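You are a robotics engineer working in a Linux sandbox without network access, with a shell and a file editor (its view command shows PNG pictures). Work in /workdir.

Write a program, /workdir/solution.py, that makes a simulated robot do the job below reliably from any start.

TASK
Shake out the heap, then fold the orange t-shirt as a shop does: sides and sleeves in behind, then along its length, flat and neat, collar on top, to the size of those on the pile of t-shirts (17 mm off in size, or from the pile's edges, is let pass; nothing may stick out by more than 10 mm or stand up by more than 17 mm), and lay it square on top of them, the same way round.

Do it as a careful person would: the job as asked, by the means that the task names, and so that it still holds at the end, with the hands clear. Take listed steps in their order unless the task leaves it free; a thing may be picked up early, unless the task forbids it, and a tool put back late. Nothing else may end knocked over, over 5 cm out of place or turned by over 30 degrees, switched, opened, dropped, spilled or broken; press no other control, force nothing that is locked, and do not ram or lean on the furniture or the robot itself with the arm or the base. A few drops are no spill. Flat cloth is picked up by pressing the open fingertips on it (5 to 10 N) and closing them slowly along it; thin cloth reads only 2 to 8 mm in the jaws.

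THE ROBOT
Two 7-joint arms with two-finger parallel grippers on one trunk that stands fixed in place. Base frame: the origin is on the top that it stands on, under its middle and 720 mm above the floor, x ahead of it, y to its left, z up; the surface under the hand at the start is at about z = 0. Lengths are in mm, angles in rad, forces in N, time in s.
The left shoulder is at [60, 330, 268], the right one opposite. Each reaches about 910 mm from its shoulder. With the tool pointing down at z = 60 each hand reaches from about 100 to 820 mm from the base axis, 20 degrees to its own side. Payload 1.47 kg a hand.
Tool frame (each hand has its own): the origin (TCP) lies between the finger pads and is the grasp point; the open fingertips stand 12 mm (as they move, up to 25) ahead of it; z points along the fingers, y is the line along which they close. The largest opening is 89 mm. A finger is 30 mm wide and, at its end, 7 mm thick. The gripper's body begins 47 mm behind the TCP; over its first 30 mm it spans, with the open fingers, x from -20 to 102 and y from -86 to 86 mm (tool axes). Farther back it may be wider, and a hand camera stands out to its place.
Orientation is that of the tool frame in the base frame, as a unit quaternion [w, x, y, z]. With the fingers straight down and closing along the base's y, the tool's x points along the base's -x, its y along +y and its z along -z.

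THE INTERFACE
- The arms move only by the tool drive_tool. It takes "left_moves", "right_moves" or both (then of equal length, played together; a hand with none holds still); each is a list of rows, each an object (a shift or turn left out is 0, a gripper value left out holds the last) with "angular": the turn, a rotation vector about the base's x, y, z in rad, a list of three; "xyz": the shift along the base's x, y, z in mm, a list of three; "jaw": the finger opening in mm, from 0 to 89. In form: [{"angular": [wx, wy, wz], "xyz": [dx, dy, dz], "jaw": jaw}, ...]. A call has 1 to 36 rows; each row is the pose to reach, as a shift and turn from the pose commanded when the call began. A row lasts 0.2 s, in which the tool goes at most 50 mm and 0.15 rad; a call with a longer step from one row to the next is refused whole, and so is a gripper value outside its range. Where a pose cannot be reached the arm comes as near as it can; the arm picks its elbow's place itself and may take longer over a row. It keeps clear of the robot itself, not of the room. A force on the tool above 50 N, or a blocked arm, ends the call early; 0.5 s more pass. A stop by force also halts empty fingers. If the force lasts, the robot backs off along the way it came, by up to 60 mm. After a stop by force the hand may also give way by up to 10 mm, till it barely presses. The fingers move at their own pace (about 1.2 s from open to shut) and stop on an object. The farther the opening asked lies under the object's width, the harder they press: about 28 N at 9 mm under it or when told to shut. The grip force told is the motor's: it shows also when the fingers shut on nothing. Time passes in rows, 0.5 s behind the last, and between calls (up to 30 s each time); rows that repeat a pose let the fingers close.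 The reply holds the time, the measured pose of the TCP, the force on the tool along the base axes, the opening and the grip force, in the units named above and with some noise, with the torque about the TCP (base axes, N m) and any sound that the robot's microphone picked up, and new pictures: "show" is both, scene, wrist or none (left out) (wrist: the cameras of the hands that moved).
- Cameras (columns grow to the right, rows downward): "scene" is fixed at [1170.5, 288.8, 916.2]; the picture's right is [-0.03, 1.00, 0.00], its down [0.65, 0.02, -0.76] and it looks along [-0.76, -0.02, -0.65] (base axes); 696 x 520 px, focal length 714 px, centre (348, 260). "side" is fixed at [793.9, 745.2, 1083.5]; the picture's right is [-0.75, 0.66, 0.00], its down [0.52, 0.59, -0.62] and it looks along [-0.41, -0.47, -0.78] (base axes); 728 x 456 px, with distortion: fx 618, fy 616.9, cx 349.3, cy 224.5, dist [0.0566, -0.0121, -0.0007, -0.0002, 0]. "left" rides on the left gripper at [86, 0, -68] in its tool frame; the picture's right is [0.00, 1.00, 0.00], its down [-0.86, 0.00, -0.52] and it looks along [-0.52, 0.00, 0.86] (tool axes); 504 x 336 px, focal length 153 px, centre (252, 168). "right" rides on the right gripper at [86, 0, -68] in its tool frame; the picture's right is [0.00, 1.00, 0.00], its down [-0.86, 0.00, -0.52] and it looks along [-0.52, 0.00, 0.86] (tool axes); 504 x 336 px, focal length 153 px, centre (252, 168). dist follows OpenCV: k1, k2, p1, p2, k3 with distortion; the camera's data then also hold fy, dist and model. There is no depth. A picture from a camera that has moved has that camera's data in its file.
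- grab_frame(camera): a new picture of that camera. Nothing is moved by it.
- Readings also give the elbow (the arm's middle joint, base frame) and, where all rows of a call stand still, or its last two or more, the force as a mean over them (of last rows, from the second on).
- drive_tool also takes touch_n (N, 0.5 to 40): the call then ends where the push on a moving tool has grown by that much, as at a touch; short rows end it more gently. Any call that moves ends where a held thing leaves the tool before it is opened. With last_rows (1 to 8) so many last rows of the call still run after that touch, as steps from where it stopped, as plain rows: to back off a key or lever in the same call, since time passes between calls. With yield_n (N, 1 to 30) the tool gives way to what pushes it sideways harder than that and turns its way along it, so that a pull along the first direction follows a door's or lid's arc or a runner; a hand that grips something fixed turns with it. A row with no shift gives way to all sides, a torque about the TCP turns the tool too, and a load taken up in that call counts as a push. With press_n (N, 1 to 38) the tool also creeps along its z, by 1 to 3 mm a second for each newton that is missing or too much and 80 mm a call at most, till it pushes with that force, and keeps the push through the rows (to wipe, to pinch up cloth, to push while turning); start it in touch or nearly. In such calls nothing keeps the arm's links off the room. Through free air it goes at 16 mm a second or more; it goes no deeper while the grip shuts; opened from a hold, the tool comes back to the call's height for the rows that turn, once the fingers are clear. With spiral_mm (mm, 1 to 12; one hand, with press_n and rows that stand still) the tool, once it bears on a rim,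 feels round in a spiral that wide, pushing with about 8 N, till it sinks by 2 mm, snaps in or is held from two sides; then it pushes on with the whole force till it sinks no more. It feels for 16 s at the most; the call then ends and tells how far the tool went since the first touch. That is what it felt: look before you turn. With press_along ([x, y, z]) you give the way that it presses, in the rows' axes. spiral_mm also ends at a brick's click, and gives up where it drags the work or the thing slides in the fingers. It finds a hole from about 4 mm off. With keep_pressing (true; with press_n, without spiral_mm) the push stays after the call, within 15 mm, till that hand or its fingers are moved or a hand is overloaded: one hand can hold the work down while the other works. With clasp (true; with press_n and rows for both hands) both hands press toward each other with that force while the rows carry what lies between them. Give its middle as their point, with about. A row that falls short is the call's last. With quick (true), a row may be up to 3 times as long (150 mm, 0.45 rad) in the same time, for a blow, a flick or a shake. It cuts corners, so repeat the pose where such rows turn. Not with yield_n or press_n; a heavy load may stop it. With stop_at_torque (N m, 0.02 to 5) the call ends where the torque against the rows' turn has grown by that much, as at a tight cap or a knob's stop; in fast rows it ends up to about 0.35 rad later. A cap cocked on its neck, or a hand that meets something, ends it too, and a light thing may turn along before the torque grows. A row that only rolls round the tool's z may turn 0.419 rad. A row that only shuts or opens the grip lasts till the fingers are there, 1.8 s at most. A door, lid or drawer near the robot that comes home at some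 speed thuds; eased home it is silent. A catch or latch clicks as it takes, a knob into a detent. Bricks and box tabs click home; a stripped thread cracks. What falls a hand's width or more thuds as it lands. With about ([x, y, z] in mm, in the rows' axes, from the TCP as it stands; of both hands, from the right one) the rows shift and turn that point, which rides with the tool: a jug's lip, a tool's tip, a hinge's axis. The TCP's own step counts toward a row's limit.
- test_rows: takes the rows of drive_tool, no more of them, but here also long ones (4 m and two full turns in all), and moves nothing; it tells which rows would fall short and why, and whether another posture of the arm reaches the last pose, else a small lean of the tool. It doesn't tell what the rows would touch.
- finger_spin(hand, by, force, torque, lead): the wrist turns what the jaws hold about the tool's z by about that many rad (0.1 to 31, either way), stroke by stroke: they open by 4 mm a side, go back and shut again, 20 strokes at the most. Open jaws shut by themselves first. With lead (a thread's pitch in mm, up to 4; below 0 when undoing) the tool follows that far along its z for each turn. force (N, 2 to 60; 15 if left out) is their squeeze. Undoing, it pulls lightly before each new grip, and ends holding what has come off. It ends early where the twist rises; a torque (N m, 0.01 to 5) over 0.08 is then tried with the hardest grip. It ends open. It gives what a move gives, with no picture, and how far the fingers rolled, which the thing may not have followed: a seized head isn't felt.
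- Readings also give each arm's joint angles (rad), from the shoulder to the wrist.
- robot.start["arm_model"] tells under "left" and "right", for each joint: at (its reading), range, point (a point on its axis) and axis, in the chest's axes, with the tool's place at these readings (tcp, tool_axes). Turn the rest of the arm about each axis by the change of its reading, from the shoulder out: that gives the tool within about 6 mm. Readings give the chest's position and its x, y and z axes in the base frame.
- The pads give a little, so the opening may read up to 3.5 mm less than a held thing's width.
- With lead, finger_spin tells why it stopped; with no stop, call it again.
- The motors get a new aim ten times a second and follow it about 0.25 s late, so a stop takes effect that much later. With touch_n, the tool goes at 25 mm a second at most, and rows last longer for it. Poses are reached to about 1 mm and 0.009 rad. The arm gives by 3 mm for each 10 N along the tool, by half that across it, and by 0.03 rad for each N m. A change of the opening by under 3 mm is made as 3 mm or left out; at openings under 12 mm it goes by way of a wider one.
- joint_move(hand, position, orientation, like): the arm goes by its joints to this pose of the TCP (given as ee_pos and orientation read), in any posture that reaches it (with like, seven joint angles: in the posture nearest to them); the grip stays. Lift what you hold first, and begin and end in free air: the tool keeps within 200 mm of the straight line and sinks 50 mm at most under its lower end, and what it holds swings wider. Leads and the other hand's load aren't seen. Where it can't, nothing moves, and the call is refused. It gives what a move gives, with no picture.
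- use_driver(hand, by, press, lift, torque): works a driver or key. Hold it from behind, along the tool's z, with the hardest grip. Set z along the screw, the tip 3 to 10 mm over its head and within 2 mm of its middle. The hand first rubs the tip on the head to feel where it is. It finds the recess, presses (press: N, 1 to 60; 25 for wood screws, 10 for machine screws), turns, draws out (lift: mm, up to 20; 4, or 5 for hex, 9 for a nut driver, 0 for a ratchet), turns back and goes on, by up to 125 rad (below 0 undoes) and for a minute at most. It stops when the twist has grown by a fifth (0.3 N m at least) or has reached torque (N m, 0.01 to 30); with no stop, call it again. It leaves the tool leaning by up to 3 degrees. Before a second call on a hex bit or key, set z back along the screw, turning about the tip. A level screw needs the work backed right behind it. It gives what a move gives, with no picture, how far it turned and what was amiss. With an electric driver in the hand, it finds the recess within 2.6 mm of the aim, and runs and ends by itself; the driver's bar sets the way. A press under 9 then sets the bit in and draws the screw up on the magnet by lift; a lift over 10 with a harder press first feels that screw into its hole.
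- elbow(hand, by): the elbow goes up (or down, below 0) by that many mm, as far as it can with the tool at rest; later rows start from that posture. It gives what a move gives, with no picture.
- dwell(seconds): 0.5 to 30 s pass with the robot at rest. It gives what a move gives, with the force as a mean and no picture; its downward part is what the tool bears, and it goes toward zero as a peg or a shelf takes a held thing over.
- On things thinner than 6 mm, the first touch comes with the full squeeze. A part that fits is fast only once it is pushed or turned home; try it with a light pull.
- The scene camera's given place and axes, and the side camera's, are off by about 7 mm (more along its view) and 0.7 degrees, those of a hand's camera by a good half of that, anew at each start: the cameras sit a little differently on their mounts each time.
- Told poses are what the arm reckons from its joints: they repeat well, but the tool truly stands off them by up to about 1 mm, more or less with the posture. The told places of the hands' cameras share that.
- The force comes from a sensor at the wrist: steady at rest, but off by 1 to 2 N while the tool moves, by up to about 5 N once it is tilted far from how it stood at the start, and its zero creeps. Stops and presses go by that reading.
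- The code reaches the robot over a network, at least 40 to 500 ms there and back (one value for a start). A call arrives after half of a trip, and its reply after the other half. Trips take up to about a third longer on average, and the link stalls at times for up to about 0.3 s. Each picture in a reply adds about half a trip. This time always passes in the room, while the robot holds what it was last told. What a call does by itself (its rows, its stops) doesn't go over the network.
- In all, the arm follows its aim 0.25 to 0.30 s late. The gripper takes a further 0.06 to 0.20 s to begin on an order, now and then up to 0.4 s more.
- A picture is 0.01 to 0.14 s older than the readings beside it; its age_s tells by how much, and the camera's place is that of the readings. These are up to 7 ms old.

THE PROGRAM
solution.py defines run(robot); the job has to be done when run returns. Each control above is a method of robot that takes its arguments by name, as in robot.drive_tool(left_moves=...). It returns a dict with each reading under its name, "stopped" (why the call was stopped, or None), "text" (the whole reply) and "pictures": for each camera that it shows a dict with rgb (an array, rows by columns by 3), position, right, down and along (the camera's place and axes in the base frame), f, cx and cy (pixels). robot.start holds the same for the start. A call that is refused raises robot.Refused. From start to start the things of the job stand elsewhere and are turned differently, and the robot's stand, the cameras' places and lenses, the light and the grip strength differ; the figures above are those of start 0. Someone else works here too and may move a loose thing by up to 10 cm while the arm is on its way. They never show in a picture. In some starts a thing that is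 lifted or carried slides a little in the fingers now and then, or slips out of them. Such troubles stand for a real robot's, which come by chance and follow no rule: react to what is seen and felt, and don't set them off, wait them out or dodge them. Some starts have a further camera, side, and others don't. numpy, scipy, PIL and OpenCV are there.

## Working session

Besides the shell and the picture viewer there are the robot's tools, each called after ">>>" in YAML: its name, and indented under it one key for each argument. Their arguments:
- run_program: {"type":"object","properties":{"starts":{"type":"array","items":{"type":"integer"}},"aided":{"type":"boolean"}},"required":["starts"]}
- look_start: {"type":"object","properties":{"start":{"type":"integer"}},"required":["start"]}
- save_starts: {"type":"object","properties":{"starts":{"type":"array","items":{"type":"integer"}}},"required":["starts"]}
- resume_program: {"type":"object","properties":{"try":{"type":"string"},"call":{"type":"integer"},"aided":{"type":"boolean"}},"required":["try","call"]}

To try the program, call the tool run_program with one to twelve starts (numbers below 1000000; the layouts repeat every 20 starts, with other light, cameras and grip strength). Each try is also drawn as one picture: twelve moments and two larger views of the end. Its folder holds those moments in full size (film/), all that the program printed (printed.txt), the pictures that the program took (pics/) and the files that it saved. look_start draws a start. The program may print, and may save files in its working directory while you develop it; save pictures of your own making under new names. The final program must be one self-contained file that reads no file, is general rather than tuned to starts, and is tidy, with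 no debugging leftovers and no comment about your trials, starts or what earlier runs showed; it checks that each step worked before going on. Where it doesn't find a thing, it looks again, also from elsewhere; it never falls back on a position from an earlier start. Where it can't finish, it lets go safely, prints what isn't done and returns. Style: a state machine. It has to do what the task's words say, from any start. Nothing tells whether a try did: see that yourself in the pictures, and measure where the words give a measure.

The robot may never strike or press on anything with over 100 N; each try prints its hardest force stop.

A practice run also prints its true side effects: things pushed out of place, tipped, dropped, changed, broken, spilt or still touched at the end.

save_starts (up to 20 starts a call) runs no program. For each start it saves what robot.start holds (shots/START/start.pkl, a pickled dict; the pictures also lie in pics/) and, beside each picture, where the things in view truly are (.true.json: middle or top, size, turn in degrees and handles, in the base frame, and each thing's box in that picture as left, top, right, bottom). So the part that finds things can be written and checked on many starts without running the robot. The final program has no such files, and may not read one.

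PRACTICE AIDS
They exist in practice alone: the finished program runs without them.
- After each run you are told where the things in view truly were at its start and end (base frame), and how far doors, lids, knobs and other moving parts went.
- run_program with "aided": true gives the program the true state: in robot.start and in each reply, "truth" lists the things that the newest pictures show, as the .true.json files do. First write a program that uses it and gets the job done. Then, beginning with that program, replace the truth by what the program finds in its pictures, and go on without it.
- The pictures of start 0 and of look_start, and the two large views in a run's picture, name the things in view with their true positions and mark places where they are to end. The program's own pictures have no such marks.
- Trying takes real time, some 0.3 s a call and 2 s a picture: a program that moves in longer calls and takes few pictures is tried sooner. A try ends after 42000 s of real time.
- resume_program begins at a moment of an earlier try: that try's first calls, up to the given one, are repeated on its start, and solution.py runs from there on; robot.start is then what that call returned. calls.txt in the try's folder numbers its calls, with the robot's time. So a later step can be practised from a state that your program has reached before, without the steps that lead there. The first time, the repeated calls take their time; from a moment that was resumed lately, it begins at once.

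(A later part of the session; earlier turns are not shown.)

```bash
cd /workdir && cat src/g_paths.py
```

```text
# ---------------------------------------------------------------- paths for handling cloth
# Every track begins with the four keys that take an edge and ends with the four that let it go.

GIVE = 3.2               # how far below a surface the hand aims so as to press on it
TIPS_HANG, TIPS_SPAN = 300.0, 390.0    # of a shirt that is held by its sleeves
SHAKE_HEIGHT = 520.0
# how far the shirt may be drawn along the table before it is folded
SIDE_DRAGS, HEM_DRAGS = (0.0, 35.0, 70.0, 105.0), (0.0, 70.0, 140.0, 200.0, 250.0)
# a fold springs back, so these are laid that much beyond where they are to lie
CORNER_LEAD, SLEEVE_LEAD, HEM_LEAD = 20.0, 10.0, -2.0
DETOUR = 50.0            # what it costs to lay the shirt down once more on its way
STRIP_POINTS = grid(np.linspace(0, BODY_LENGTH, 12), np.linspace(-0.5, 0.5, 4) * FOLDED_WIDTH)
PACKET_INSET = 28.0      # from the packet's sides to the middle of the fingers


@dataclass(frozen=True)
class Pinch:
    """How an edge is taken or let go. The jaws meet at depth inside it; the open hand comes down with its middle
    at start, first slides on by tuck, and goes up by rise as it shuts. With a lean, the outer finger is the lower one."""
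    opening: float
    start: float
    depth: float
    height: float
    lean: float = 0.0
    tuck: float = 0.0
    rise: float = 0.0

    def keys(self, edge, inward, base=0.0, free=0.0):
        down, slid, shut = (key(edge + inside * direction(inward), base + self.height - GIVE, inward, self.lean, 0.0, free, opening)
                            for inside, opening in ((self.start, self.opening), (self.start + self.tuck, self.opening), (self.depth, 0)))
        return [key(down[..., :2], base + HOVER, inward, self.lean / 2, 0.0, 1.0, self.opening), down, slid, raised(shut, self.rise)]

    def release_keys(self, edge, inward, closing, base):
        """The keys in reverse, with the hand facing the way that is nearest to closing."""
        half_turns = np.pi * np.round((closing - inward) / np.pi)
        return [turned(keys, half_turns) for keys in self.keys(edge, inward, base + GIVE, free=1)[::-1]]


TAKE_TIP = Pinch(44, 28, 28, 4)
TAKE_EDGE = Pinch(36, 8, 24, 2.5)
TAKE_STRIP = Pinch(42, 10, 28, 1, 0.1, rise=2)
TAKE_PACKET = Pinch(50, 12, 30, 0, 0.25, rise=3)
DROP_TIP = Pinch(36, 0, 0, PILE_TOP + 18)
DROP_HEM = Pinch(28, 6, 24, 0, 0.5, 10)
DROP_FLAP = Pinch(28, 4, 24, 0, 0.7, 16)
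DROP_STRIP = Pinch(28, 2, 28, 0, 0.7, 20)
DROP_PACKET = Pinch(40, 0, 30, 10, 0.1, 20)


def fold_track(take, drop, edge, goal, base, drawn):
    """An edge is taken, drawn out to a point, and folded over to the goal."""
    inward = heading(goal - drawn)
    height = 0.9 * (length(goal - drawn) / 2 - take.depth) + 8
    return track(*take.keys(edge, inward), key(drawn + take.depth * direction(inward), 12 + length(drawn - edge) / 7, inward),
                 key((drawn + goal) / 2, height, inward, free=np.clip(height / 150, 0, 1)),
                 *drop.release_keys(goal, inward + np.pi, inward, base))


def hang_tracks(take, drop, edges, inwards, toward, goals, trailing, hang, lead, base=0.0):
    """Lifts cloth by two grips (the left hand's first) till it hangs, and lays it down again so that it trails from the goals."""
    before, after = (wrap(heading(pair[0] - pair[1]) - np.pi / 2) for pair in (edges, goals))
    turn = after - before
    taken = [take.keys(edge, inward) for edge, inward in zip(edges, inwards)]
    lifted = [keys[-1][..., :2] + 0.5 * hang * direction(toward) for keys in taken]
    run_up = [goal + (hang + drop.depth + lead) * direction(trailing) for goal in goals]
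    middle = (np.mean(lifted, 0) + np.mean(run_up, 0) + np.mean(goals, 0)) / 3
    tracks = []
    for keys, inward, goal, up, begin in zip(taken, inwards, goals, lifted, run_up):
        first, last = up - np.mean(lifted, 0), begin - np.mean(run_up, 0)
        midway = (length(first) + length(last))[..., None] / 2 * direction(heading(first) + turn / 2)
        tracks.append(track(*keys, key(up, 0.75 * hang, inward, free=1),
                            key(middle + midway, base + 1.1 * hang + 50, inward + turn / 2, free=1),
                            key(begin, base + hang + 5, inward + turn, free=1),
                            *drop.release_keys(goal, trailing, inward + turn, base)))
    return tracks


def tips_tracks(tips, inwards, place):
    """From two tips of the heap to a lay that leaves the hem at the place's origin."""
    goals = place.world([TIPS_HANG, TIPS_SPAN / 2]), place.world([TIPS_HANG, -TIPS_SPAN / 2])
    swap = goals[0][..., 1:] < goals[1][..., 1:]
    goals = np.where(swap, goals[1], goals[0]), np.where(swap, goals[0], goals[1])
    tracks = hang_tracks(TAKE_TIP, DROP_TIP, tips, inwards, heading(place.origin - np.mean(tips, 0)), goals,
                         place.angle + np.pi, TIPS_HANG, 20)
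    for keys in tracks:
        keys[..., 4, :3] = keys[..., 3, :3] + 220 * UP
        keys[..., 5, 2] = SHAKE_HEIGHT
        keys[..., 7:, 3:7] = keys[..., 6:7, 3:7]
    return tracks


def hem_tracks(grips, inward, place, sides):
    """From the hem's corners (the left hand's first) to a lay with these on the given sides of the place."""
    half = length(grips[0] - grips[1]) / 2
    return hang_tracks(TAKE_EDGE, DROP_HEM, grips, (inward, inward), inward,
                       [place.world([-8, side * half]) for side in sides], place.angle, BODY_LENGTH - TAKE_EDGE.depth, 20)


def flap_tracks(body, grips, base=6.0, drag=0.0):
    """Draws the shirt sideways by points of a side edge, given in the body's frame, and folds these in over the back;
    base is what a sleeve comes to lie on."""
    tracks = []
    for station, out in grips:
        lead, under = (SLEEVE_LEAD, base) if station > BODY_LENGTH / 2 else (CORNER_LEAD, 6.0)
        edge, goal, drawn = body.world(grid([station], np.sign(out) * np.array([abs(out), FOLDED_WIDTH - lead - abs(out) + drag, abs(out) + drag])))
        tracks.append(fold_track(TAKE_EDGE, DROP_FLAP, edge, goal, under, drawn))
    return tracks


def hem_over_tracks(strip, hems, reach, drag):
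    """Draws the strip back by two points of its hem, given in its frame, and folds these up to the collar."""
    return [fold_track(TAKE_STRIP, DROP_STRIP, strip.world([a, b]), strip.world([reach + HEM_LEAD - drag, b]),
                       14, strip.world([a - drag, b])) for a, b in hems]


def stack_jobs(packet, pile, grips):
    """The ways to turn the packet over onto the pile by two points of its fold, which are given in its frame."""
    return [hang_tracks(TAKE_PACKET, DROP_PACKET, [packet.world(grip) for grip in order], (packet.angle,) * 2, packet.angle,
                        [pile.world(np.multiply(grip, [1, -1])) for grip in order], pile.angle,
                        packet.size[0] - TAKE_PACKET.depth, 12, PILE_TOP) for order in (grips, grips[::-1])]


def crossing(before, after):
    """By how much too far the hands must cross if the line between their grips goes from the one to the other."""
    before, after = before[..., 1], after[..., 1]
    return np.maximum(np.minimum(np.maximum(before, after), np.maximum(-before, -after)) - CROSSING, 0)


class Places:
    """Rates the places on the table where the shirt might lie, as frames at the middle of its hem."""

    def __init__(self, planner):
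        self.planner = planner
        x, y, angle = np.meshgrid(np.arange(160, 560, 15.0), np.arange(-330, 331, 15.0), np.radians(np.arange(0, 360, 6.0)))
        self.all = Frame(np.stack([x.ravel(), y.ravel()], 1), angle.ravel())

    def _crowding(self, places, parts):
        """What it costs that parts of the shirt lie on the pile, beyond the table, or against the robot or other things.
        Each part is given by its points, the room that they need, and the weights of these three."""
        room, ahead, left, cost = self.planner.room, places.ahead, places.left, 0.0
        for points, needed, weights in parts:
            worst = -np.inf
            for a, b in points:
                at = places.origin + a * ahead + b * left
                against = np.maximum(-self.planner.foot_distance(at), 20 - room.clutter_distance(at))
                worst = np.maximum(worst, [-self.planner.pile.distance(at), room.table.distance(at), against])
            cost = cost + np.array(weights) @ np.maximum(worst + needed, 0)
        return cost

    def _shortlist(self, reach, parts, count, surcharge=0.0):
        """The places at which the parts lie best; and what they cost."""
        places = Frame(self.all.origin - reach / 2 * self.all.ahead, self.all.angle)
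        cost = surcharge + self._crowding(places, parts)
        chosen, crowded = [], cost.copy()
        for _ in range(count):
            chosen.append(np.argmin(crowded))
            apart = np.hypot(length(self.all.origin - self.all.origin[chosen[-1]]), 200 * wrap(places.angle - places.angle[chosen[-1]]))
            crowded += 25 * np.exp(-(apart / 40) ** 2) + 1e3 * (apart == 0)
        return Frame(places.origin[chosen], places.angle[chosen]), cost[chosen]

    def _choose(self, places, batches, turns):
        """The best place and its plan, from batches of (tracks for all places, their costs)."""
        jobs = [job for tracks, _ in batches for job in zip(*tracks)]
        plan, best = self.planner.best_of_many(jobs, np.concatenate([cost for _, cost in batches]), orders=[HANDS], turns=turns)
        place = best % len(places.angle)
        return Frame(places.origin[place], places.angle[place]), plan

    def plan_shaking(self, tips, inwards):
        """The right hand rather takes the tip that lies more to the right and, of two in line, the farther one."""
        places, costs = self.for_shaking()
        batches = [(tips_tracks(tips[::order], inwards[::order], places), costs - 15 * order * unit(tips[0] - tips[1]) @ direction(1.8))
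                   for order in (1, -1)]
        return self._choose(places, batches, np.array([0, 1, 0.5, -0.5]) * np.pi)

    def plan_spreading(self, grips, inward, face_up):
        """The best place for folding, and the plan that lays the shirt there face down, if that can be done in one go.
        The grips are the hem's left and right corners. All later steps are tried out at each place that may yet be best."""
        sides = np.array(SIDES) * (-1 if face_up else 1)
        surcharge = np.minimum(crossing(grips[0] - grips[1], sides[0] * length(grips[0] - grips[1]) * self.all.left), DETOUR)
        places, costs = self.for_folding(surcharge)
        best = np.inf, None, None
        for i in np.argsort(costs):
            place, cost = Body(places.origin[i], places.angle[i]), costs[i]
            for outer in (1, -1):
                cost += self._lack_at_side(place, outer) if cost < best[0] - 9 else np.inf
            if cost < best[0] - 9:
                cost += self._lack_at_length(place)
            if cost < best[0] - 9:
                plan = self.planner.best_plan([hem_tracks(grips[::order], inward, place, sides[::order]) for order in (1, -1)], tries=4, orders=[HANDS])[0]
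                best = min(best, (cost + min(plan.lack, DETOUR), place, plan if plan.lack < DETOUR else None), key=lambda entry: entry[0])
        return best[1:]

    def _lack_at_side(self, body, outer):
        side = max(SIDES, key=lambda side: outer * self.planner.pile.distance(body.world([BODY_LENGTH / 2, side * BODY_WIDTH / 2])))
        pairs = itertools.product(grid([30, 50], [BODY_WIDTH / 2]), SLEEVE_TIP + [[0, 0], [-28, -10], [30, -15]])
        return self.planner.best_plan([flap_tracks(body, np.array(pair) * [1, side]) for pair in pairs], [0, 6, 6, 11, 17, 17], tries=3)[0].lack

    def plan_turning(self, grips, inward):
        """Lays the shirt crosswise before the robot, from where either hand can take either corner of its hem."""
        places, costs = self.for_shaking(100 * np.abs(np.cos(self.all.angle)))
        return self._choose(places, [(hem_tracks(grips[::order], inward, places, SIDES[::way]), costs)
                                     for order in (1, -1) for way in (1, -1)], (0.0, np.pi))

    def for_shaking(self, surcharge=0.0):
        """Places at which the shirt can trail from its sleeves and be taken up by its hem."""
        half = BODY_WIDTH / 2
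        places, cost = self._shortlist(TIPS_HANG, [
            (grid([-25, 30, 60], [-half - 10, -80, 0, 80, half + 10]), 15, (1, 1, 1)),
            (grid(np.linspace(60, TIPS_HANG, 5), np.linspace(-half, half, 7)), 0, (0.7, 0.3, 3)),
            (grid([TIPS_HANG], [-TIPS_SPAN / 2, TIPS_SPAN / 2]), 10, (0.3, 0.3, 3))], 60, surcharge)
        taking = [track(*TAKE_EDGE.keys(places.world([20, side * (half - 20)]), places.angle)) for side in SIDES]
        return places, cost - self.planner.promises(taking)

    def for_folding(self, surcharge):
        """Places at which the shirt has room to be folded, and from which it can be turned over onto the pile."""
        half, span = BODY_WIDTH / 2, FOLDED_WIDTH - 2 * PACKET_INSET
        surcharge = (surcharge + 3 * crossing(span * self.all.left, -span * self.planner.pile.left)
                     + 200 * np.maximum(np.abs(wrap(self.planner.pile.angle + np.pi - self.all.angle)) - 1.9, 0))
        return self._shortlist(BODY_LENGTH, [
            (STRIP_POINTS, 5, (1, 1, 1)),
            (grid(np.linspace(0, 0.93 * BODY_LENGTH, 12), [-half, half]), 0, (0.15, 0.5, 1)),
            (grid([30], [-half, half]), 20, (1, 1, 1)),
            (grid([SLEEVE_TIP[0]], [-SLEEVE_TIP[1], SLEEVE_TIP[1]]), 15, (0.6, 0.6, 0.6)),
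            (grid([300, 360, 400], [-190, 190]), 0, (0.1, 0.1, 0.3))], 36, surcharge)

    def _plan_flap(self, body, choices, base=6.0, drag=0.0, tries=14):
        """The best plan for any of the choices, each a grip with its cost for every hand that works."""
        jobs = [flap_tracks(body, [grip for grip, _ in choice], base, drag) for choice in choices]
        for keys in itertools.chain(*jobs):
            keys[:5, 2] += PILE_TOP * (self.planner.pile.distance(keys[3, :2]) < -35)
        costs = [sum(cost + 2 * max(self.planner.room.table.distance(body.world(grip)) + 25, 0) for grip, cost in choice) for choice in choices]
        return self.planner.best_of_many(jobs, np.array(costs), tries)[0]

    def plan_side_fold(self, body, flaps):
        """The plan for folding in one of the sides that lie out, each given by the possible grips of its parts; and where the
        body then lies, since it is first drawn toward that side if this makes room for the later steps.
        Only where the hands can't take the parts together does one hand take one of them."""
        base, best = 18 - 6 * len(flaps), (np.inf, None, body)
        sides = sorted(flaps, key=lambda side: self.planner.pile.distance(body.world([BODY_LENGTH / 2, side * BODY_WIDTH / 2])))
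        for drag, side in itertools.product(SIDE_DRAGS, sides):
            drawn = replace(body, origin=body.world([0, side * drag]))
            parts = [(STRIP_POINTS, 5, (1, 1, 1)), ([SLEEVE_TIP * [1, -side]], 15, (0.6, 0.6, 0.6))]
            cost = 0.15 * drag * len(flaps) + self._crowding(drawn, parts[:len(flaps)])
            if cost < best[0] - 9:
                plan = self._plan_flap(body, list(itertools.product(*flaps[side])), base, drag, 6)
                cost += plan.lack if plan.margin >= TIGHTEST else np.inf
            if cost < best[0] - 9:
                cost += (self._plan_flap(drawn, list(itertools.product(*flaps[-side])), tries=4).lack if -side in flaps
                         else self._lack_at_length(drawn))
            if cost < best[0] - 9:
                best = cost, plan, drawn
            if best[0] < 18:
                break
        return best[1] or self._plan_flap(body, [(choice,) for part in flaps[sides[0]] for choice in part], base), best[2]

    def _lack_at_length(self, strip):
        return max(self.plan_length_fold(strip, grid([0.0], np.array(SIDES) * (FOLDED_WIDTH / 2 - 28)), 25)[0] - 25, 0)

    def plan_length_fold(self, strip, hems, enough=0.0):
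        """What the best way to fold the strip and then stack it lacks, how far it first draws the strip back, and the plan for the fold."""
        size = np.array([strip.reach / 2 + 6, FOLDED_WIDTH])
        grips = grid([-size[0] / 2], np.array(SIDES) * (size[1] / 2 - PACKET_INSET))
        outline = grid(np.linspace(-0.6, 0.5, 5) * size[0], [-size[1] / 2, size[1] / 2])
        best = np.inf, None, None
        for drag in HEM_DRAGS:
            packet = Box(strip.world([strip.reach - drag - size[0] / 2, 0]), strip.angle, size)
            cost = 0.03 * drag + self._crowding(packet, [(outline, 5, (1.5, 0.7, 1))])
            if cost < best[0] - 3:
                plan = self.planner.best_plan([hem_over_tracks(strip, hems, strip.reach, drag)], tries=2)[0]
                cost += plan.lack + 100 * (plan.margin < TIGHTEST)
            if cost < best[0] - 3:
                cost += self.planner.best_plan(stack_jobs(packet, self.planner.pile, grips), tries=3, orders=[HANDS])[0].lack
                best = min(best, (cost, drag, plan), key=lambda entry: entry[0])
            if best[0] < enough:
                break
        return best
```

```bash
cd /workdir && cat src/h_job.py
```

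```text
# ---------------------------------------------------------------- handling cloth

HOLDING = 0.6            # the least opening that means cloth in the jaws
LET_PASS, STICKING_OUT = 17.0, 10.0
PILE_RIM = 12.0          # by how much the pile is longer and wider than the face of its top shirt
MOST_SETBACKS, MOST_SHAKES, MOST_SPREADS, MOST_FLAPS = 9, 4, 5, 6


class Handling:
    """Carries out planned tracks: takes the cloth, carries it and lets it go."""

    def __init__(self, hands, eyes):
        self.hands, self.eyes = hands, eyes
        self.keys = {}

    def holds(self):
        return all(HOLDING < self.hands.width(hand) < 34 for hand in self.keys)

    def _go(self, pick, paces, **options):
        return self.hands.follow({hand: np.array(pick(keys)) for hand, keys in self.keys.items()}, paces, **options)

    def take(self, plan, things):
        """Makes sure that the things still lie as seen, presses the fingertips on the cloth, closes them along it
        and lifts it a little."""
        if plan.margin < TIGHTEST:
            raise Setback("the hands have no room to take the shirt there")
        self.hands.travel(plan.starts)
        if any(has_moved(thing, view) for view in map(self.eyes.snap, plan.keys) for thing in things):
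            raise Moved("the shirt or the pile has been moved")
        self.keys = {hand: keys.copy() for hand, keys in plan.keys.items()}
        if self._go(lambda k: [raised(k[1], 22), raised(k[1], 8), k[1]], (STEADY, 8, 4)):
            raise Setback("a hand met something on its way down")
        self.hands.press(self.keys)
        for hand, keys in self.keys.items():
            keys[1:4, 2] += self.hands.fingertips(hand)[2] - keys[1, 2]

        def closing(k):
            steps = np.linspace(k[2], k[3], 5)
            steps[1:4, 7] = np.maximum(steps[1:4, 7], 13)
            return [*steps, k[3], k[3], raised(k[3], 4), raised(k[3], 22)]

        if self._go(closing, 10, touch_n=22):
            self._go(lambda k: [raised(k[3], 5)] * 4 + [raised(k[3], 22)], 10)
        if not self.holds():
            self._go(lambda k: [raised(k[3], GIVE), raised(k[2], GIVE), raised(k[1], GIVE), k[0]], (10, 4, 8, STEADY))
            raise Setback("the fingers did not catch the cloth")

    def carry(self, first, last, paces):
        """Goes through these keys of the track; tells whether the cloth is still in every hand."""
        while first <= last:
            stopped = self._go(lambda k: k[first:last + 1], np.atleast_1d(paces)[first - last - 1:])
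            if not stopped:
                break
            if "left the tool" not in stopped:
                raise Setback(f"a hand was stopped ({stopped})")
            hand, keys = next(iter(self.keys.items()))
            here, legs = self.hands.fingertips(hand), keys[first - 1:last + 1, :3]
            first += int(np.argmin(length(legs[:-1] - here) + length(legs[1:] - here) - length(np.diff(legs, axis=0))))
        return self.holds()

    def _set_span(self, span):
        """Sets how far the hands are apart from the top of their tracks on."""
        left, right = (self.keys[hand][5:, :2] for hand in HANDS)
        apart = unit(left - right) * (span - length(left - right))[:, None] / 2
        left += apart
        right -= apart

    def shake_and_lay(self, span, times):
        """Lifts the shirt, draws the hands apart till it is all but taut, shakes it and lays it down."""
        self._set_span(span)
        if self.carry(4, 5, FAST):
            self._set_span(420.0)
            self._go(lambda k: [k[5]], 5, touch_n=3)
            self._set_span(length(self.hands.fingertips("left") - self.hands.fingertips("right")) - 10)
            self._go(lambda k: [k[5]], STEADY)
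            self.hands.shake([0, 0, -100], times)
        self.carry(6, 7, (FAST, STEADY))
        self.release()

    def fold_over(self):
        self.carry(4, 6, min(STEADY, max(length(keys[6, :2] - keys[4, :2]) for keys in self.keys.values()) / 9 + 1))
        self.release()

    def release(self):
        held = self.holds()
        self._go(lambda k: [k[-3], k[-3], k[-2], raised(k[-2], 30), k[-1]], (3, FAST, 12, 15, FAST))
        self.keys = {}
        if not held:
            raise Setback("the shirt slipped from the fingers")

    def let_go(self):
        """Lowers whatever the hands still hold, opens them and takes them up."""
        holding = [hand for hand in self.keys if HOLDING < self.hands.width(hand) < 20]
        self.keys = {}
        if holding:
            drops = {hand: max(self.hands.fingertips(hand)[2] - PILE_TOP - 30, 0) for hand in holding}
            shares = np.linspace(0, 1, int(max(drops.values()) / FAST) + 2)[1:]
            self.hands.drive({hand: [{"xyz": [0.0, 0.0, -float(drop * share)]} for share in shares] for hand, drop in drops.items()})
            self.hands.set_jaws(50, holding)
        self.hands.rise(HOVER + 30)


# ---------------------------------------------------------------- the job

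class Job:
    """The state machine. Each state looks, acts on what it sees, and names the next state."""

    # where it goes on after a setback in a state, if not with that state; and what is then still to be done
    RESUME = {"shake_out": "inspect", "spread": "inspect", "fold_length": "fold_sides"}
    UNDONE = {"fold_sides": "folded or laid on the pile", "fold_length": "folded along its length or laid on the pile",
              "stack": "laid on the pile", "check": "seen to lie square on the pile"}

    def __init__(self, robot):
        self.planner = Planner(robot.start)
        self.hands = Hands(robot, self.planner)
        self.eyes = Eyes(robot, self.hands, self.planner)
        self.cloth = Handling(self.hands, self.eyes)
        self.places = Places(self.planner)
        self.pile = self.pile_top = self.shirt = None    # as last seen
        self.spot = None                                 # where the shirt was laid since: middle and size
        self.sleeves = self.hem = self.body = self.laid = None
        self.interrupted = None
        self.shakes = self.spreads = self.flaps = self.stackings = 0

    def run(self):
        state, setbacks = "survey", 0
        while state != "done":
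            try:
                state = getattr(self, state)()
            except Setback as setback:
                print(f"{state}: {setback}")
                setbacks += 1
                self.planner.doubt += 5
                with suppress(Setback):
                    self.cloth.let_go()
                if isinstance(setback, DeadEnd) or setbacks >= MOST_SETBACKS:
                    print("Not done: the shirt is not " + self.UNDONE.get(state, "spread out, folded or laid on the pile") + ".")
                    break
                state = self.RESUME.get(state, state)
                if isinstance(setback, Moved):
                    state, self.interrupted = "find_again", state
        with suppress(Setback):
            self.hands.travel({hand: self.planner.rests[hand][0] for hand in HANDS})

    # -------- looking

    def look_at_pile(self, near):
        """Looks from straight above, and again, from elsewhere, if the pile is not where it was expected."""
        for size in (240, 300, 400):
            top, pile = find_pile(self.eyes.look(near, size)[0], near)
            if pile is not None and length(pile.origin - near) < 40:
                self.pile, self.pile_top = pile, top
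                self.planner.pile = Box(pile.origin, pile.angle, pile.size + 20, PILE_TOP)
                return
            near = near if top is None else top.centre
        raise Setback("the pile is not to be seen")

    def look_at_shirt(self, z=3.0):
        """Looks from straight above, and again, from elsewhere, if the shirt is not where it was expected."""
        for _ in range(3):
            centre, size = self.spot or self.shirt.spot
            self.spot = None
            shirt = find_shirt(self.eyes.look(centre, size), self.eyes.room.table, self.pile, centre, z=z)
            self.shirt = shirt or self.look_all_round(self.eyes.survey())
            if shirt is not None and length(shirt.outline - centre).max() < 0.75 * size + 60:
                break
        return self.shirt

    def look_all_round(self, views):
        """Finds the shirt, and what else lies on the table, in the views of a survey."""
        room = self.eyes.room
        shirt = find_shirt(views, room.table, self.pile, room.table.origin, 750, step=3.0)
        if shirt is None:
            raise Setback("the shirt is not to be seen")
        points = room.chart.points
        room.find_clutter(views, room.chart.grown(shirt.covers(points), 50) | (self.pile.distance(points) < 50)
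                          | (self.planner.foot_distance(points) < 50))
        return shirt

    def take(self, plan):
        """Cloth that lies on the pile seems to be elsewhere from every side, so only the rest of it is checked."""
        on_table = replace(self.shirt, mask=self.shirt.mask & (self.pile.distance(self.shirt.chart.points) > 50))
        self.cloth.take(plan, [thing for thing in (on_table, self.pile_top) if thing is not None])

    # -------- states

    def survey(self):
        views = self.eyes.survey()
        self.look_at_pile(locate_pile(views, self.eyes.room.table))
        self.shirt = self.look_all_round(views)
        return "inspect"

    def find_again(self):
        before, shirt = self.shirt, self.look_at_shirt()
        if self.body is not None:
            self.body = moved_along(self.body, before, shirt)
        try:
            self.look_at_pile(self.pile.origin)
        except Setback:
            if not (self.pile.distance(shirt.chart.points[shirt.mask]) < 0).any():
                raise
            self.pile_top = None    # it lies under the shirt, and is looked at again before the shirt is laid on it
        return self.interrupted

    def inspect(self):
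        """Decides whether the shirt is still a heap, shows its hem, or lies open and face down, ready to be folded."""
        shirt = self.look_at_shirt()
        hems, laid, self.laid, self.body = find_hems(shirt), self.laid, None, None
        if laid is not None:
            hems = [hem for hem in hems if abs(wrap(hem.angle - laid.angle)) < 0.4] or [laid]
        if not hems or not self.shakes:
            return "shake_out"
        self.hem = hems[0]
        if laid is None or lies_face_up(shirt, self.hem):
            return "spread"
        body = fit_body(shirt, self.hem)
        if not body_lies_open(body, 0.03 + 0.025 * self.spreads):
            return "spread"
        self.body, self.flaps = body, 0
        return "fold_sides"

    def shake_out(self):
        if self.shakes >= MOST_SHAKES:
            raise DeadEnd("the heap does not come open")
        tips = farthest_tips(self.shirt)
        if self.shakes == 1 and self.shirt.area > 0.6 * BODY_WIDTH * BODY_LENGTH:
            tips = tips_near(self.shirt, self.sleeves)
        place, plan = self.places.plan_shaking(tips, np.array([way_in(self.shirt, tip) for tip in tips]))
        self.take(plan)
        self.spot = place.world([TIPS_HANG / 2, 0]), 450
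        self.sleeves = place.world(grid([TIPS_HANG], np.array(SIDES) * TIPS_SPAN / 2))
        self.shakes += 1
        self.cloth.shake_and_lay(max(length(tips[0] - tips[1]) - 56, 290), 3)
        return "inspect"

    def spread(self):
        """Takes the shirt up by its hem and lays it face down; by way of a crosswise lay if it can't be done at once."""
        if self.spreads >= MOST_SPREADS:
            raise DeadEnd("the shirt does not come to lie flat")
        grips = self.hem.world(hem_grips(self.shirt, self.hem))
        place, plan = self.places.plan_spreading(grips, self.hem.angle, lies_face_up(self.shirt, self.hem))
        at_once = plan is not None
        if not at_once:
            place, plan = self.places.plan_turning(grips, self.hem.angle)
        self.take(plan)
        self.spot = place.world([BODY_LENGTH / 2, 0]), 480
        self.spreads += 1
        self.cloth.shake_and_lay(length(grips[0] - grips[1]) - 10, 2)
        self.laid = place if at_once else None
        return "inspect"

    def fold_sides(self):
        """Folds in whatever still lies out at a side."""
        if self.flaps:
            self.look_at_shirt(z=5.0)
            folded = [side for side in SIDES if not flap_grips(self.shirt, self.body, side)]
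            if folded:
                self.body = fit_strip(self.shirt, self.body, folded)
        out = {side: parts for side in SIDES for parts in [flap_grips(self.shirt, self.body, side)] if parts}
        if not out:
            return "fold_length" if self.body.reach > 0.7 * BODY_LENGTH else "stack"
        if self.flaps >= MOST_FLAPS:
            raise DeadEnd("a side does not stay folded")
        plan, drawn = self.places.plan_side_fold(self.body, out)
        if plan.margin < TIGHTEST and len(out) == 2:
            self.planner.doubt += 10
            return "inspect"
        self.flaps += 1
        self.take(plan)
        self.body, self.spot = drawn, (drawn.world([BODY_LENGTH / 2, 0]), 440)
        self.cloth.fold_over()
        return "fold_sides"

    def fold_length(self):
        strip = self.body
        _, drag, plan = self.places.plan_length_fold(strip, hem_grips(self.shirt, strip, 24))
        self.take(plan)
        self.spot = strip.world([0.75 * strip.reach - drag, 0]), 240
        self.cloth.fold_over()
        return "stack"

    def stack(self):
        self.look_at_pile(self.pile.origin)
        packet = square_up(self.look_at_shirt(z=10.0), self.body.angle)
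        grips = end_points(self.shirt, packet, np.array(SIDES) * (packet.size[1] / 2 - PACKET_INSET), -1)
        plan = self.planner.best_plan(stack_jobs(packet, self.pile, grips), orders=[HANDS])[0]
        self.stackings += 1
        self.take(plan)
        self.spot = self.pile.origin, 240
        self.cloth.carry(4, 7, (STEADY, STEADY, STEADY, 20))
        with suppress(Setback):
            self.cloth.release()
        return "check"

    def check(self):
        shirt = self.look_at_shirt(z=PILE_TOP + 15)
        if self.pile.distance(shirt.centre) > 0 and shirt.print_area < 250 and self.stackings < 3:
            return "stack"
        pile, packet = replace(self.pile, size=self.pile.size + PILE_RIM), square_up(shirt, self.pile.angle)
        off = np.abs(np.abs(pile.local(packet.corners())) - pile.size / 2).max()
        faults = {f"it lies {off:.0f} mm off the pile's edges": off > LET_PASS,
                  "its size is not that of the others": np.abs(packet.size - pile.size).max() > LET_PASS,
                  "a part of it sticks out": packet.distance(shirt.outline).max() > STICKING_OUT,
                  "its front is not on top": shirt.print_area < 250}
        found = [fault for fault, present in faults.items() if present]
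        print("Not done well: the shirt is folded, but " + ", and ".join(found) + "." if found else "The shirt lies folded on the pile.")
        return "done"


def run(robot):
    Job(robot).run()
```

```bash
cd /workdir && cat src/d_see.py
```

```text
# ---------------------------------------------------------------- seeing

FLOOR_Z = -720.0
PILE_TOP = 42.0
ORANGE = 0.41            # redness half way between the table's and the shirt's


class Camera:
    """The place and lens with which a picture was taken."""

    def __init__(self, picture):
        self.told = {name: value for name, value in picture.items() if name != "rgb"}
        self.remount(np.zeros(6))

    def remount(self, error):
        """Corrects the camera's told place by a shift and a turn in its own axes."""
        axes = np.array([self.told[name] for name in ("right", "down", "along")], float)
        self.position = np.array(self.told["position"], float) + error[:3] @ axes
        self.axes = Rotation.from_rotvec(error[3:]).as_matrix() @ axes

    def project(self, points):
        p = self.told
        local = (np.asarray(points, np.float32) - self.position.astype(np.float32)) @ self.axes.T.astype(np.float32)
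        flat = local[..., :2] / np.maximum(local[..., 2:], 1.0)
        seen = local[..., 2] > 1.0
        if p.get("dist") is not None:
            k1, k2, p1, p2, k3 = p["dist"]
            x, y, r2 = flat[..., 0], flat[..., 1], np.minimum((flat ** 2).sum(-1), 4)
            flat = flat * (1 + r2 * (k1 + r2 * (k2 + r2 * k3)))[..., None] + np.stack(
                [2 * p1 * x * y + p2 * (r2 + 2 * x * x), p1 * (r2 + 2 * y * y) + 2 * p2 * x * y], -1)
            seen &= r2 < 1.5
        pixels = flat * np.float32([p["f"], p.get("fy") or p["f"]]) + np.float32([p["cx"] - 0.5, p["cy"] - 0.5])
        return np.where(seen[..., None], np.clip(pixels, -10, 5000), -10).astype(np.float32)

    def on_table(self, pixels):
        """Where the rays of a hand camera's pixels meet the table's plane."""
        p = self.told
        rays = at_height((pixels - [p["cx"] - 0.5, p["cy"] - 0.5]) / p["f"], 1.0) @ self.axes
        return self.position[:2] - rays[:, :2] * self.position[2] / rays[:, 2:]


class View(Camera):
    """A picture, sorted by colour against the table's green."""

    def __init__(self, picture):
        super().__init__(picture)
        rgb = cv2.GaussianBlur(np.asarray(picture["rgb"], np.float32), (0, 0), 0.6) + 4
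        red, blue = np.log(rgb[..., 0] / rgb[..., 1]), np.log(rgb[..., 2] / rgb[..., 1])
        green = (red < -0.12) & (blue < 0) & (blue > -0.5) & (rgb[..., 1] > 50)
        cast = (np.median(red[green]), np.median(blue[green])) if green.sum() > 1500 else (-0.26, -0.23)
        red, blue, lit = red - cast[0], blue - cast[1], rgb.max(-1) > 42
        self.greenness = rgb[..., 1] - rgb[..., 0]
        self.brightness = rgb.mean(-1)
        self.redness = np.where(lit, red + 0.5 * blue, 0.2).astype(np.float32)
        self.table = lit & (red < 0.13) & (np.abs(blue) < 0.2) & (red + blue < 0.24)
        self.yellow = lit & (red > 0.15) & (blue < -0.3) & (self.redness < 0.3)
        self.pale = (rgb.max(-1) > 90) & (red > 0.12) & (blue < -0.04) & (self.redness < 0.36)
        self.grey = lit & (red > 0.14) & (blue > 0.06) & (self.redness < ORANGE)

    def sample(self, image, pixels, outside=0.0):
        return cv2.remap(np.asarray(image, np.float32), pixels, None, cv2.INTER_LINEAR, borderValue=outside)


class Chart:
    """A square grid on a level plane, on which pictures are laid as seen from straight above."""

    def __init__(self, centre, reach, step):
        self.corner, self.step = np.asarray(centre, float) - reach, step
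        ticks = np.arange(0, 2 * reach, step, dtype=np.float32)
        self.points = np.stack(np.meshgrid(ticks, ticks), -1) + self.corner.astype(np.float32)

    def read(self, image, points, outside=0):
        cells = np.round((np.asarray(points)[..., :2] - self.corner) / self.step).astype(int)
        inside = ((cells >= 0) & (cells < len(image))).all(-1)
        cells = np.clip(cells, 0, len(image) - 1)
        return np.where(inside, image[cells[..., 1], cells[..., 0]], outside)

    def disc(self, mm):
        return cv2.getStructuringElement(cv2.MORPH_ELLIPSE, (2 * int(mm / self.step) + 1,) * 2)

    def grown(self, mask, mm):
        return cv2.dilate(mask.astype(np.uint8), self.disc(mm)) > 0

    def shrunk(self, mask, mm):
        return ~self.grown(~mask, mm)

    def opened(self, mask, mm):
        return self.grown(self.shrunk(mask, mm), mm)

    def closed(self, mask, mm):
        return self.shrunk(self.grown(mask, mm), mm)

    def blob(self, mask):
        """The largest patch of a mask with its holes filled, and its outline; None if there is none."""
        contours, _ = cv2.findContours(mask.astype(np.uint8), cv2.RETR_EXTERNAL, cv2.CHAIN_APPROX_NONE)
        contour = max(contours, key=cv2.contourArea, default=None)
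        if contour is None or cv2.contourArea(contour) * self.step ** 2 < 2000:
            return None
        filled = cv2.drawContours(np.zeros(mask.shape, np.uint8), [contour], -1, 1, -1) > 0
        return Patch(self, filled, contour[:, 0] * self.step + self.corner)


@dataclass
class Patch:
    """A thing's shape from above."""
    chart: Chart
    mask: np.ndarray
    outline: np.ndarray
    print_mask: np.ndarray = None
    z: float = 0.0

    @property
    def spot(self):
        low, high = self.outline.min(0), self.outline.max(0)
        return (low + high) / 2, (high - low).max()

    @property
    def area(self):
        return self.mask.sum() * self.chart.step ** 2

    @property
    def centre(self):
        return self.chart.points[self.mask].mean(0).astype(float)

    @property
    def print_area(self):
        return self.print_mask.sum() * self.chart.step ** 2

    def covers(self, points):
        return self.chart.read(self.mask, points) > 0

    def extent(self, frame, stations, axis, sign):
        """How far the shape reaches along one of a frame's axes, at stations on the other; NaN where it is absent."""
        ticks = np.arange(-600, 600, 1.0)
        local = np.stack(np.broadcast_arrays(ticks * sign, np.asarray(stations, float)[:, None]), -1)
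        inside = self.covers(frame.world(local[..., ::-1] if axis else local))
        return np.where(inside.any(1), sign * (ticks[-1 - inside[:, ::-1].argmax(1)] + 0.5), np.nan)


def fit_line(stations, values):
    """Offset and slope of a line through most of the values."""
    stations, values = np.asarray(stations, float)[np.isfinite(values)], values[np.isfinite(values)]
    if len(values) < 3:
        raise Setback("an edge of the shirt is not to be seen")
    i, j = np.triu_indices(len(values), max(1, len(values) // 4))
    slope = np.median((values[j] - values[i]) / (stations[j] - stations[i]))
    return np.median(values - slope * stations), slope


def square_up(patch, angle):
    """The rectangle of a folded shirt, from its two long edges and its ends."""
    frame = Frame(patch.centre, angle)
    for _ in range(2):
        ahead = frame.local(patch.outline)[:, 0]
        stations = np.linspace(ahead.min() + 25, ahead.max() - 45, 20)
        (left, left_slope), (right, right_slope) = (fit_line(stations, patch.extent(frame, stations, 1, s)) for s in (1, -1))
        frame = Frame(frame.world([0, (left + right) / 2]), frame.angle + np.arctan((left_slope + right_slope) / 2))
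    across = np.linspace(-0.4, 0.4, 33) * (left - right)
    front = np.nanpercentile(patch.extent(frame, across, 0, 1), 92)
    back = np.nanmedian(patch.extent(frame, across, 0, -1))
    return Box(frame.world([(front + back) / 2, 0]), frame.angle, np.array([front - back, left - right]))


def collar_sign(patch, box):
    """Above 0 if the neck and the sloping shoulders are at the box's front end, below 0 if at its back."""
    across = np.linspace(-0.44, 0.44, 23) * box.size[1]
    ends = [sign * patch.extent(box, across, 0, sign) for sign in (1, -1)]
    neck, middle, shoulder = (np.abs(np.abs(across) / box.size[1] - share) < 0.05 for share in (0.27, 0.0, 0.44))
    front, back = (2 * np.nanmean(end[neck]) - np.nanmean(end[middle]) - np.nanmean(end[shoulder]) for end in ends)
    return front - back


def locate_pile(views, table):
    """Roughly where the pile's yellow top shirt lies."""
    chart = Chart(table.origin, 750, 5.0)
    yellow = sum(view.sample(view.yellow, view.project(at_height(chart.points, PILE_TOP))) for view in views)
    top = chart.blob(chart.opened((yellow > 1.5) & (table.distance(chart.points) < 0), 25))
    if top is None:
        raise Setback("the pile is not to be seen")
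    return top.centre


def find_pile(view, near):
    """The face of the pile's top shirt, and the pile as a box that points where its collars point; None for what is not seen."""
    chart = Chart(near, 260, 1.0)
    pixels = view.project(at_height(chart.points, PILE_TOP - 8))
    top = chart.blob(chart.opened(view.sample(view.yellow, pixels) > 0.5, 4))
    if top is None or not 20000 < top.area < 70000:
        return top, None
    top.z = PILE_TOP - 8
    _, (a, b), degrees = cv2.minAreaRect(top.outline.astype(np.float32))
    angle = np.radians(degrees) + (np.pi / 2 if b > a else 0)
    box = square_up(top, angle)
    box = square_up(top, box.angle + (np.pi if collar_sign(top, box) < 0 else 0))
    box.top = PILE_TOP
    return top, box if top.area > 0.86 * box.size.prod() and 1.08 < box.size[0] / box.size[1] < 1.4 else None


def find_shirt(views, table, pile, near, reach=480, z=3.0, step=1.5):
    """The orange shirt on the table, from the first view; the others fill in what it can't see
    and cut off what stands up and so hides the table behind it."""
    chart = Chart(near, reach, step)
    shape = chart.points.shape[:2]
    cloth, pale, known, bare = (np.zeros(shape, bool) for _ in range(4))
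    for view in views:
        pixels = view.project(at_height(chart.points, z))
        own_cloth, own_pale = view.sample(view.redness, pixels) > ORANGE, view.sample(view.pale, pixels) > 0.5
        own_bare = view.sample(view.table, pixels) > 0.5
        beyond = view.position[:2] + (chart.points - view.position[:2]) * view.position[2] / (view.position[2] - z)
        own_cloth &= table.distance(beyond) < -3
        cloth |= own_cloth & ~known
        pale |= own_pale & ~known
        known |= chart.closed(own_cloth | own_pale | own_bare, 5)
        bare |= chart.shrunk(own_bare, 5 + z / 2)
    cloth &= ~bare
    inlaid = chart.opened(pale & chart.closed(cloth, 30) & (pile.distance(chart.points) > 25), 3)
    patch = chart.blob(chart.opened(cloth | chart.closed(cloth | inlaid, 3) & chart.grown(inlaid, 6), 3))
    if patch is not None:
        patch.print_mask, patch.z = pale & chart.shrunk(patch.mask, 6), z
    return patch


class Room:
    """The table's outline, other things on it, the furniture beside it, and the hand cameras' true places on their mounts."""

    def __init__(self, views):
        self.mounts = {hand: np.zeros(6) for hand in HANDS}
        self.edge_points = []
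        self.table = self._rough_table([view for _, view in views])
        for reach in (45, 20):
            self.edge_points = []
            for hand, view in views:
                self._measure_edges(hand, view, reach)
            self._adjust()
            for hand, view in views:
                view.remount(self.mounts[hand])
        self.chart = Chart([200, 0], 1100, 10.0)
        self.furniture = ndimage.distance_transform_edt(~self._find_furniture([view for _, view in views]), 10.0) - 5
        self.clutter = None

    def find_clutter(self, views, known):
        """Marks those parts of the table that no view shows bare and that no known thing accounts for."""
        pixels = [view.project(at_height(self.chart.points, 0)) for view in views]
        bare = np.any([view.sample(view.table, p) > 0.5 for view, p in zip(views, pixels)], 0)
        taken = self.chart.opened(~bare & ~known & (self.table.distance(self.chart.points) < -10), 10)
        taken[0, 0] = True
        self.clutter = ndimage.distance_transform_edt(~taken, 10.0) - ndimage.distance_transform_edt(taken, 10.0)

    def clutter_distance(self, points):
        return self.chart.read(self.clutter, points, 500.0)

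    def furniture_distance(self, points):
        cells = np.moveaxis((points[..., :2] - self.chart.corner) / self.chart.step, -1, 0)
        return ndimage.map_coordinates(self.furniture, cells[::-1], order=1, mode="nearest")

    def add(self, hand, view):
        view.remount(self.mounts[hand])
        self._measure_edges(hand, view, 14)
        self._adjust()
        view.remount(self.mounts[hand])

    @staticmethod
    def _rough_table(views):
        chart = Chart([0, 0], 1300, 6.0)
        green, other = (np.zeros(chart.points.shape[:2]) for _ in range(2))
        for view in views:
            pixels = view.project(at_height(chart.points, 0))
            green += view.sample(view.table, pixels)
            other += view.sample(view.redness > ORANGE, pixels)
        top = chart.blob(chart.opened((green > 0.5) & (green > other), 20))
        if top is None:
            raise Setback("the table is not to be seen")
        edge = top.outline[chart.read(cv2.dilate(other, chart.disc(20)), top.outline) > 0.5]

        def rectangle(angle):
            local = Frame(np.zeros(2), angle).local(top.outline)
            low, high = np.percentile(local, [2, 98], 0)
            return Box(Frame(np.zeros(2), angle).world((low + high) / 2), angle, high - low)

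        return max(map(rectangle, np.radians(np.arange(0, 90, 0.5))),
                   key=lambda box: np.exp(-(box.distance(edge) / 15) ** 2).sum())

    def _sides(self, spacing):
        """For each side of the table: its number, points along it, and the way out."""
        corners = self.table.corners()
        for side, (a, b) in enumerate(zip(corners, np.roll(corners, -1, 0))):
            yield side, np.linspace(a, b, int(length(b - a) / spacing) + 1), left_of(unit(b - a))

    def _measure_edges(self, hand, view, reach):
        across = np.arange(-reach - 12, reach + 13.0)
        for side, points, outward in self._sides(20):
            points = points[2:-2][length(points[2:-2] - view.position[:2]) < 1.4 * view.position[2]]
            if len(points) == 0:
                continue
            pixels = view.project(at_height(points[:, None] + across[:, None] * outward, 0))
            profile = view.sample(view.greenness, pixels, np.nan)
            inner, outer = profile[:, :7].mean(1), profile[:, -7:].mean(1)
            clean = ((view.sample(view.table, pixels)[:, :7].min(1) > 0.9) & np.isfinite(profile).all(1)
                     & (view.sample(view.redness, pixels)[:, -7:].min(1) > ORANGE))
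            share = np.clip((profile - outer[:, None]) / np.maximum(inner - outer, 1)[:, None], 0.2, 0.8)
            crossing = across[0] - 0.5 + ((share - 0.2) / 0.6).sum(1)
            if clean.sum() < 8:
                continue
            stations = length(points - points[0])
            offset, slope = fit_line(stations[clean], crossing[clean])
            straight = clean & (np.abs(crossing - offset - slope * stations) < 1.5)
            if straight.sum() >= max(8, 0.6 * clean.sum()) and abs(slope) < 0.04:
                ends = np.flatnonzero(straight)[[0, -1]]
                found = points[ends] + (offset + slope * stations[ends, None]) * outward
                self.edge_points.append((hand, Camera(view.told), side, view.project(at_height(found, 0)).astype(float)))

    def _adjust(self):
        """Fits the table's sides and both mounts so that all pictures agree on the table's edges."""
        outward = self.table.angle + np.array([0, -0.5, 1, 0.5]) * np.pi
        offsets = direction(outward) @ self.table.origin + self.table.size[[0, 1, 0, 1]] / 2
        spread = np.tile([3.0] * 3 + [0.006] * 3, 2)

        def misses(x):
            found = []
            for hand, camera, side, pixels in self.edge_points:
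                camera.remount((x[5:] * spread).reshape(2, 6)[HANDS.index(hand)])
                normal = direction(outward[side] + x[4] / 500)
                found.append((camera.on_table(pixels) @ normal - offsets[side] - x[side]) / 1.2)
            found = np.concatenate(found + [[]])
            return np.concatenate([x[5:], x[:5] / 100, found / (1 + found ** 2 / 4) ** 0.25])

        guess = np.concatenate([np.zeros(5), np.concatenate([self.mounts[hand] for hand in HANDS]) / spread])
        x = least_squares(misses, guess, max_nfev=12).x
        misses(x)
        self.mounts = dict(zip(HANDS, (x[5:] * spread).reshape(2, 6)))
        reach, angle = offsets + x[:4], self.table.angle + x[4] / 500
        middle = Frame(np.zeros(2), angle).world([(reach[0] - reach[2]) / 2, (reach[3] - reach[1]) / 2])
        self.table = Box(middle, angle, np.array([reach[0] + reach[2], reach[1] + reach[3]]))

    def _find_furniture(self, views):
        """Everything beyond those stretches of the table's edge beside which no picture shows the floor,
        and a hand's width more, since furniture overhangs its feet."""
        blocked = np.zeros(self.chart.points.shape[:2], bool)
        away = np.arange(20, 400, 20.0)
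        for _, points, outward in self._sides(10):
            free = np.zeros(len(points), bool)
            floor = at_height(points[:, None] + away[:, None] * outward, FLOOR_Z)
            for view in views:
                pixels = view.project(floor)
                passing = view.position + (floor - view.position) * view.position[2] / (view.position[2] - FLOOR_Z)
                redness = view.sample(view.redness, pixels, np.nan)
                visible = (self.table.distance(passing) > 12) & np.isfinite(redness)
                free |= (visible.sum(1) >= 4) & (((redness > ORANGE) & visible).sum(1) > 0.75 * visible.sum(1))
            free = ndimage.minimum_filter(ndimage.median_filter(free, 9, mode="nearest"), 35, mode="nearest")
            offset = self.chart.points - points[0]
            place = np.round(offset @ unit(points[-1] - points[0]) / length(points[1] - points[0])).astype(int)
            blocked |= (offset @ outward > 0) & ~free[np.clip(place, 0, len(free) - 1)] & (place >= 0) & (place < len(free))
        return blocked
```

```bash
cd /workdir && python3 dev/calls.py runs/018_start146 52 61 | cut -c1-260; cat dev/calls.py | head -40; ls runs/018_start146 runs/018_start146/film | head -60; grep -n -i "hardest\|force stop" -r runs/018_start146/*.txt | head
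```

```text
54 drive 15 lr  t 133.6 | 289 120 532 F 0 -0 -1 w 4.4 | 318 -150 532 F 0 0 -1 w 2.8 
55 drive 15 lr {'touch_n': 3} t 135.6 | 286 143 533 F 1 -3 0 w 4.4 | 320 -174 532 F -0 3 -0 w 2.8 stopped in row 7 (right hand): the force on the tool changed by as muc
56 drive 1 lr  t 136.5 | 286 138 532 F 0 -1 0 w 4.4 | 320 -169 533 F 0 2 -1 w 2.8 
57 drive 4 lr {'quick': True} t 138.1 | 286 138 533 F 0 -1 -0 w 4.4 | 320 -169 533 F 1 1 -1 w 2.8 
58 drive 28 lr  t 144.4 | 580 6 48 F -1 -1 -2 w 4.4 | 385 -226 65 F 1 -1 8 w 2.8 stopped in row 28 (right hand): the force on the tool passed its limit
    SETBACK spread a hand was stopped (stopped in row 28 (right hand): the force on the tool passed its limit at 87 N (the readings are from after the stop); the commanded pose is now the measured one)
59 drive 1 lr  t 145.2 | 581 6 51 F -1 -1 0 w 4.4 | 385 -225 65 F 1 -1 8 w 2.8 
60 drive 1 lr  t 147.7 | 581 6 51 F -0 -0 0 w 49.2 | 385 -226 65 F 0 0 -0 w 50.0 
61 drive 3 lr  t 148.9 | 581 6 194 F 0 -0 0 w 49.2 | 382 -224 194 F -0 0 -0 w 50.0 
    STATE inspect t 148.9 real 3263
import sys,json,numpy as np
d,a,b=sys.argv[1],int(sys.argv[2]),int(sys.argv[3])
for l in open(d+'/log.jsonl'):
    e=json.loads(l)
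    if not a<=e['n']<=b: continue
    if e['call']=='say': print('   ',e['text'][:200]); continue
    r=e['r']; k=e['args']; o={x:y for x,y in k.items() if 'moves' not in x and x not in('like','orientation','position','press_along')}
    n=max([len(v) for x,v in k.items() if 'moves' in x]+[0])
    if e['call'] in('grab_frame','test_rows') or 'refused' in r: continue
    f=lambda v:' '.join(f'{x:.0f}' for x in v)
    print(e['n'],e['call'][:5],n,''.join(x[0] for x in k if 'moves' in x),o or '','t',r['t'],'|',' | '.join(f"{f(r[h+'_ee_pos'])} F {f(r[h+'_wrist_force'])} w {r[h+'_width']}" for h in('left','right')),(r.get('stopped') or '')[:70])
runs/018_start146:
calls.txt
film
film.png
log.jsonl
patch024.npz
patch045.npz
patch066.npz
patch070.npz
patch074.npz
patch088.npz
patch092.npz
patch096.npz
patch100.npz
patch104.npz
pics
printed.txt
solution.py

runs/018_start146/film:
00_0s.png
01_12s.png
02_34s.png
03_49s.png
04_68s.png
05_87s.png
06_130s.png
07_187s.png
08_263s.png
09_322s.png
10_436s.png
11_473s.png
```

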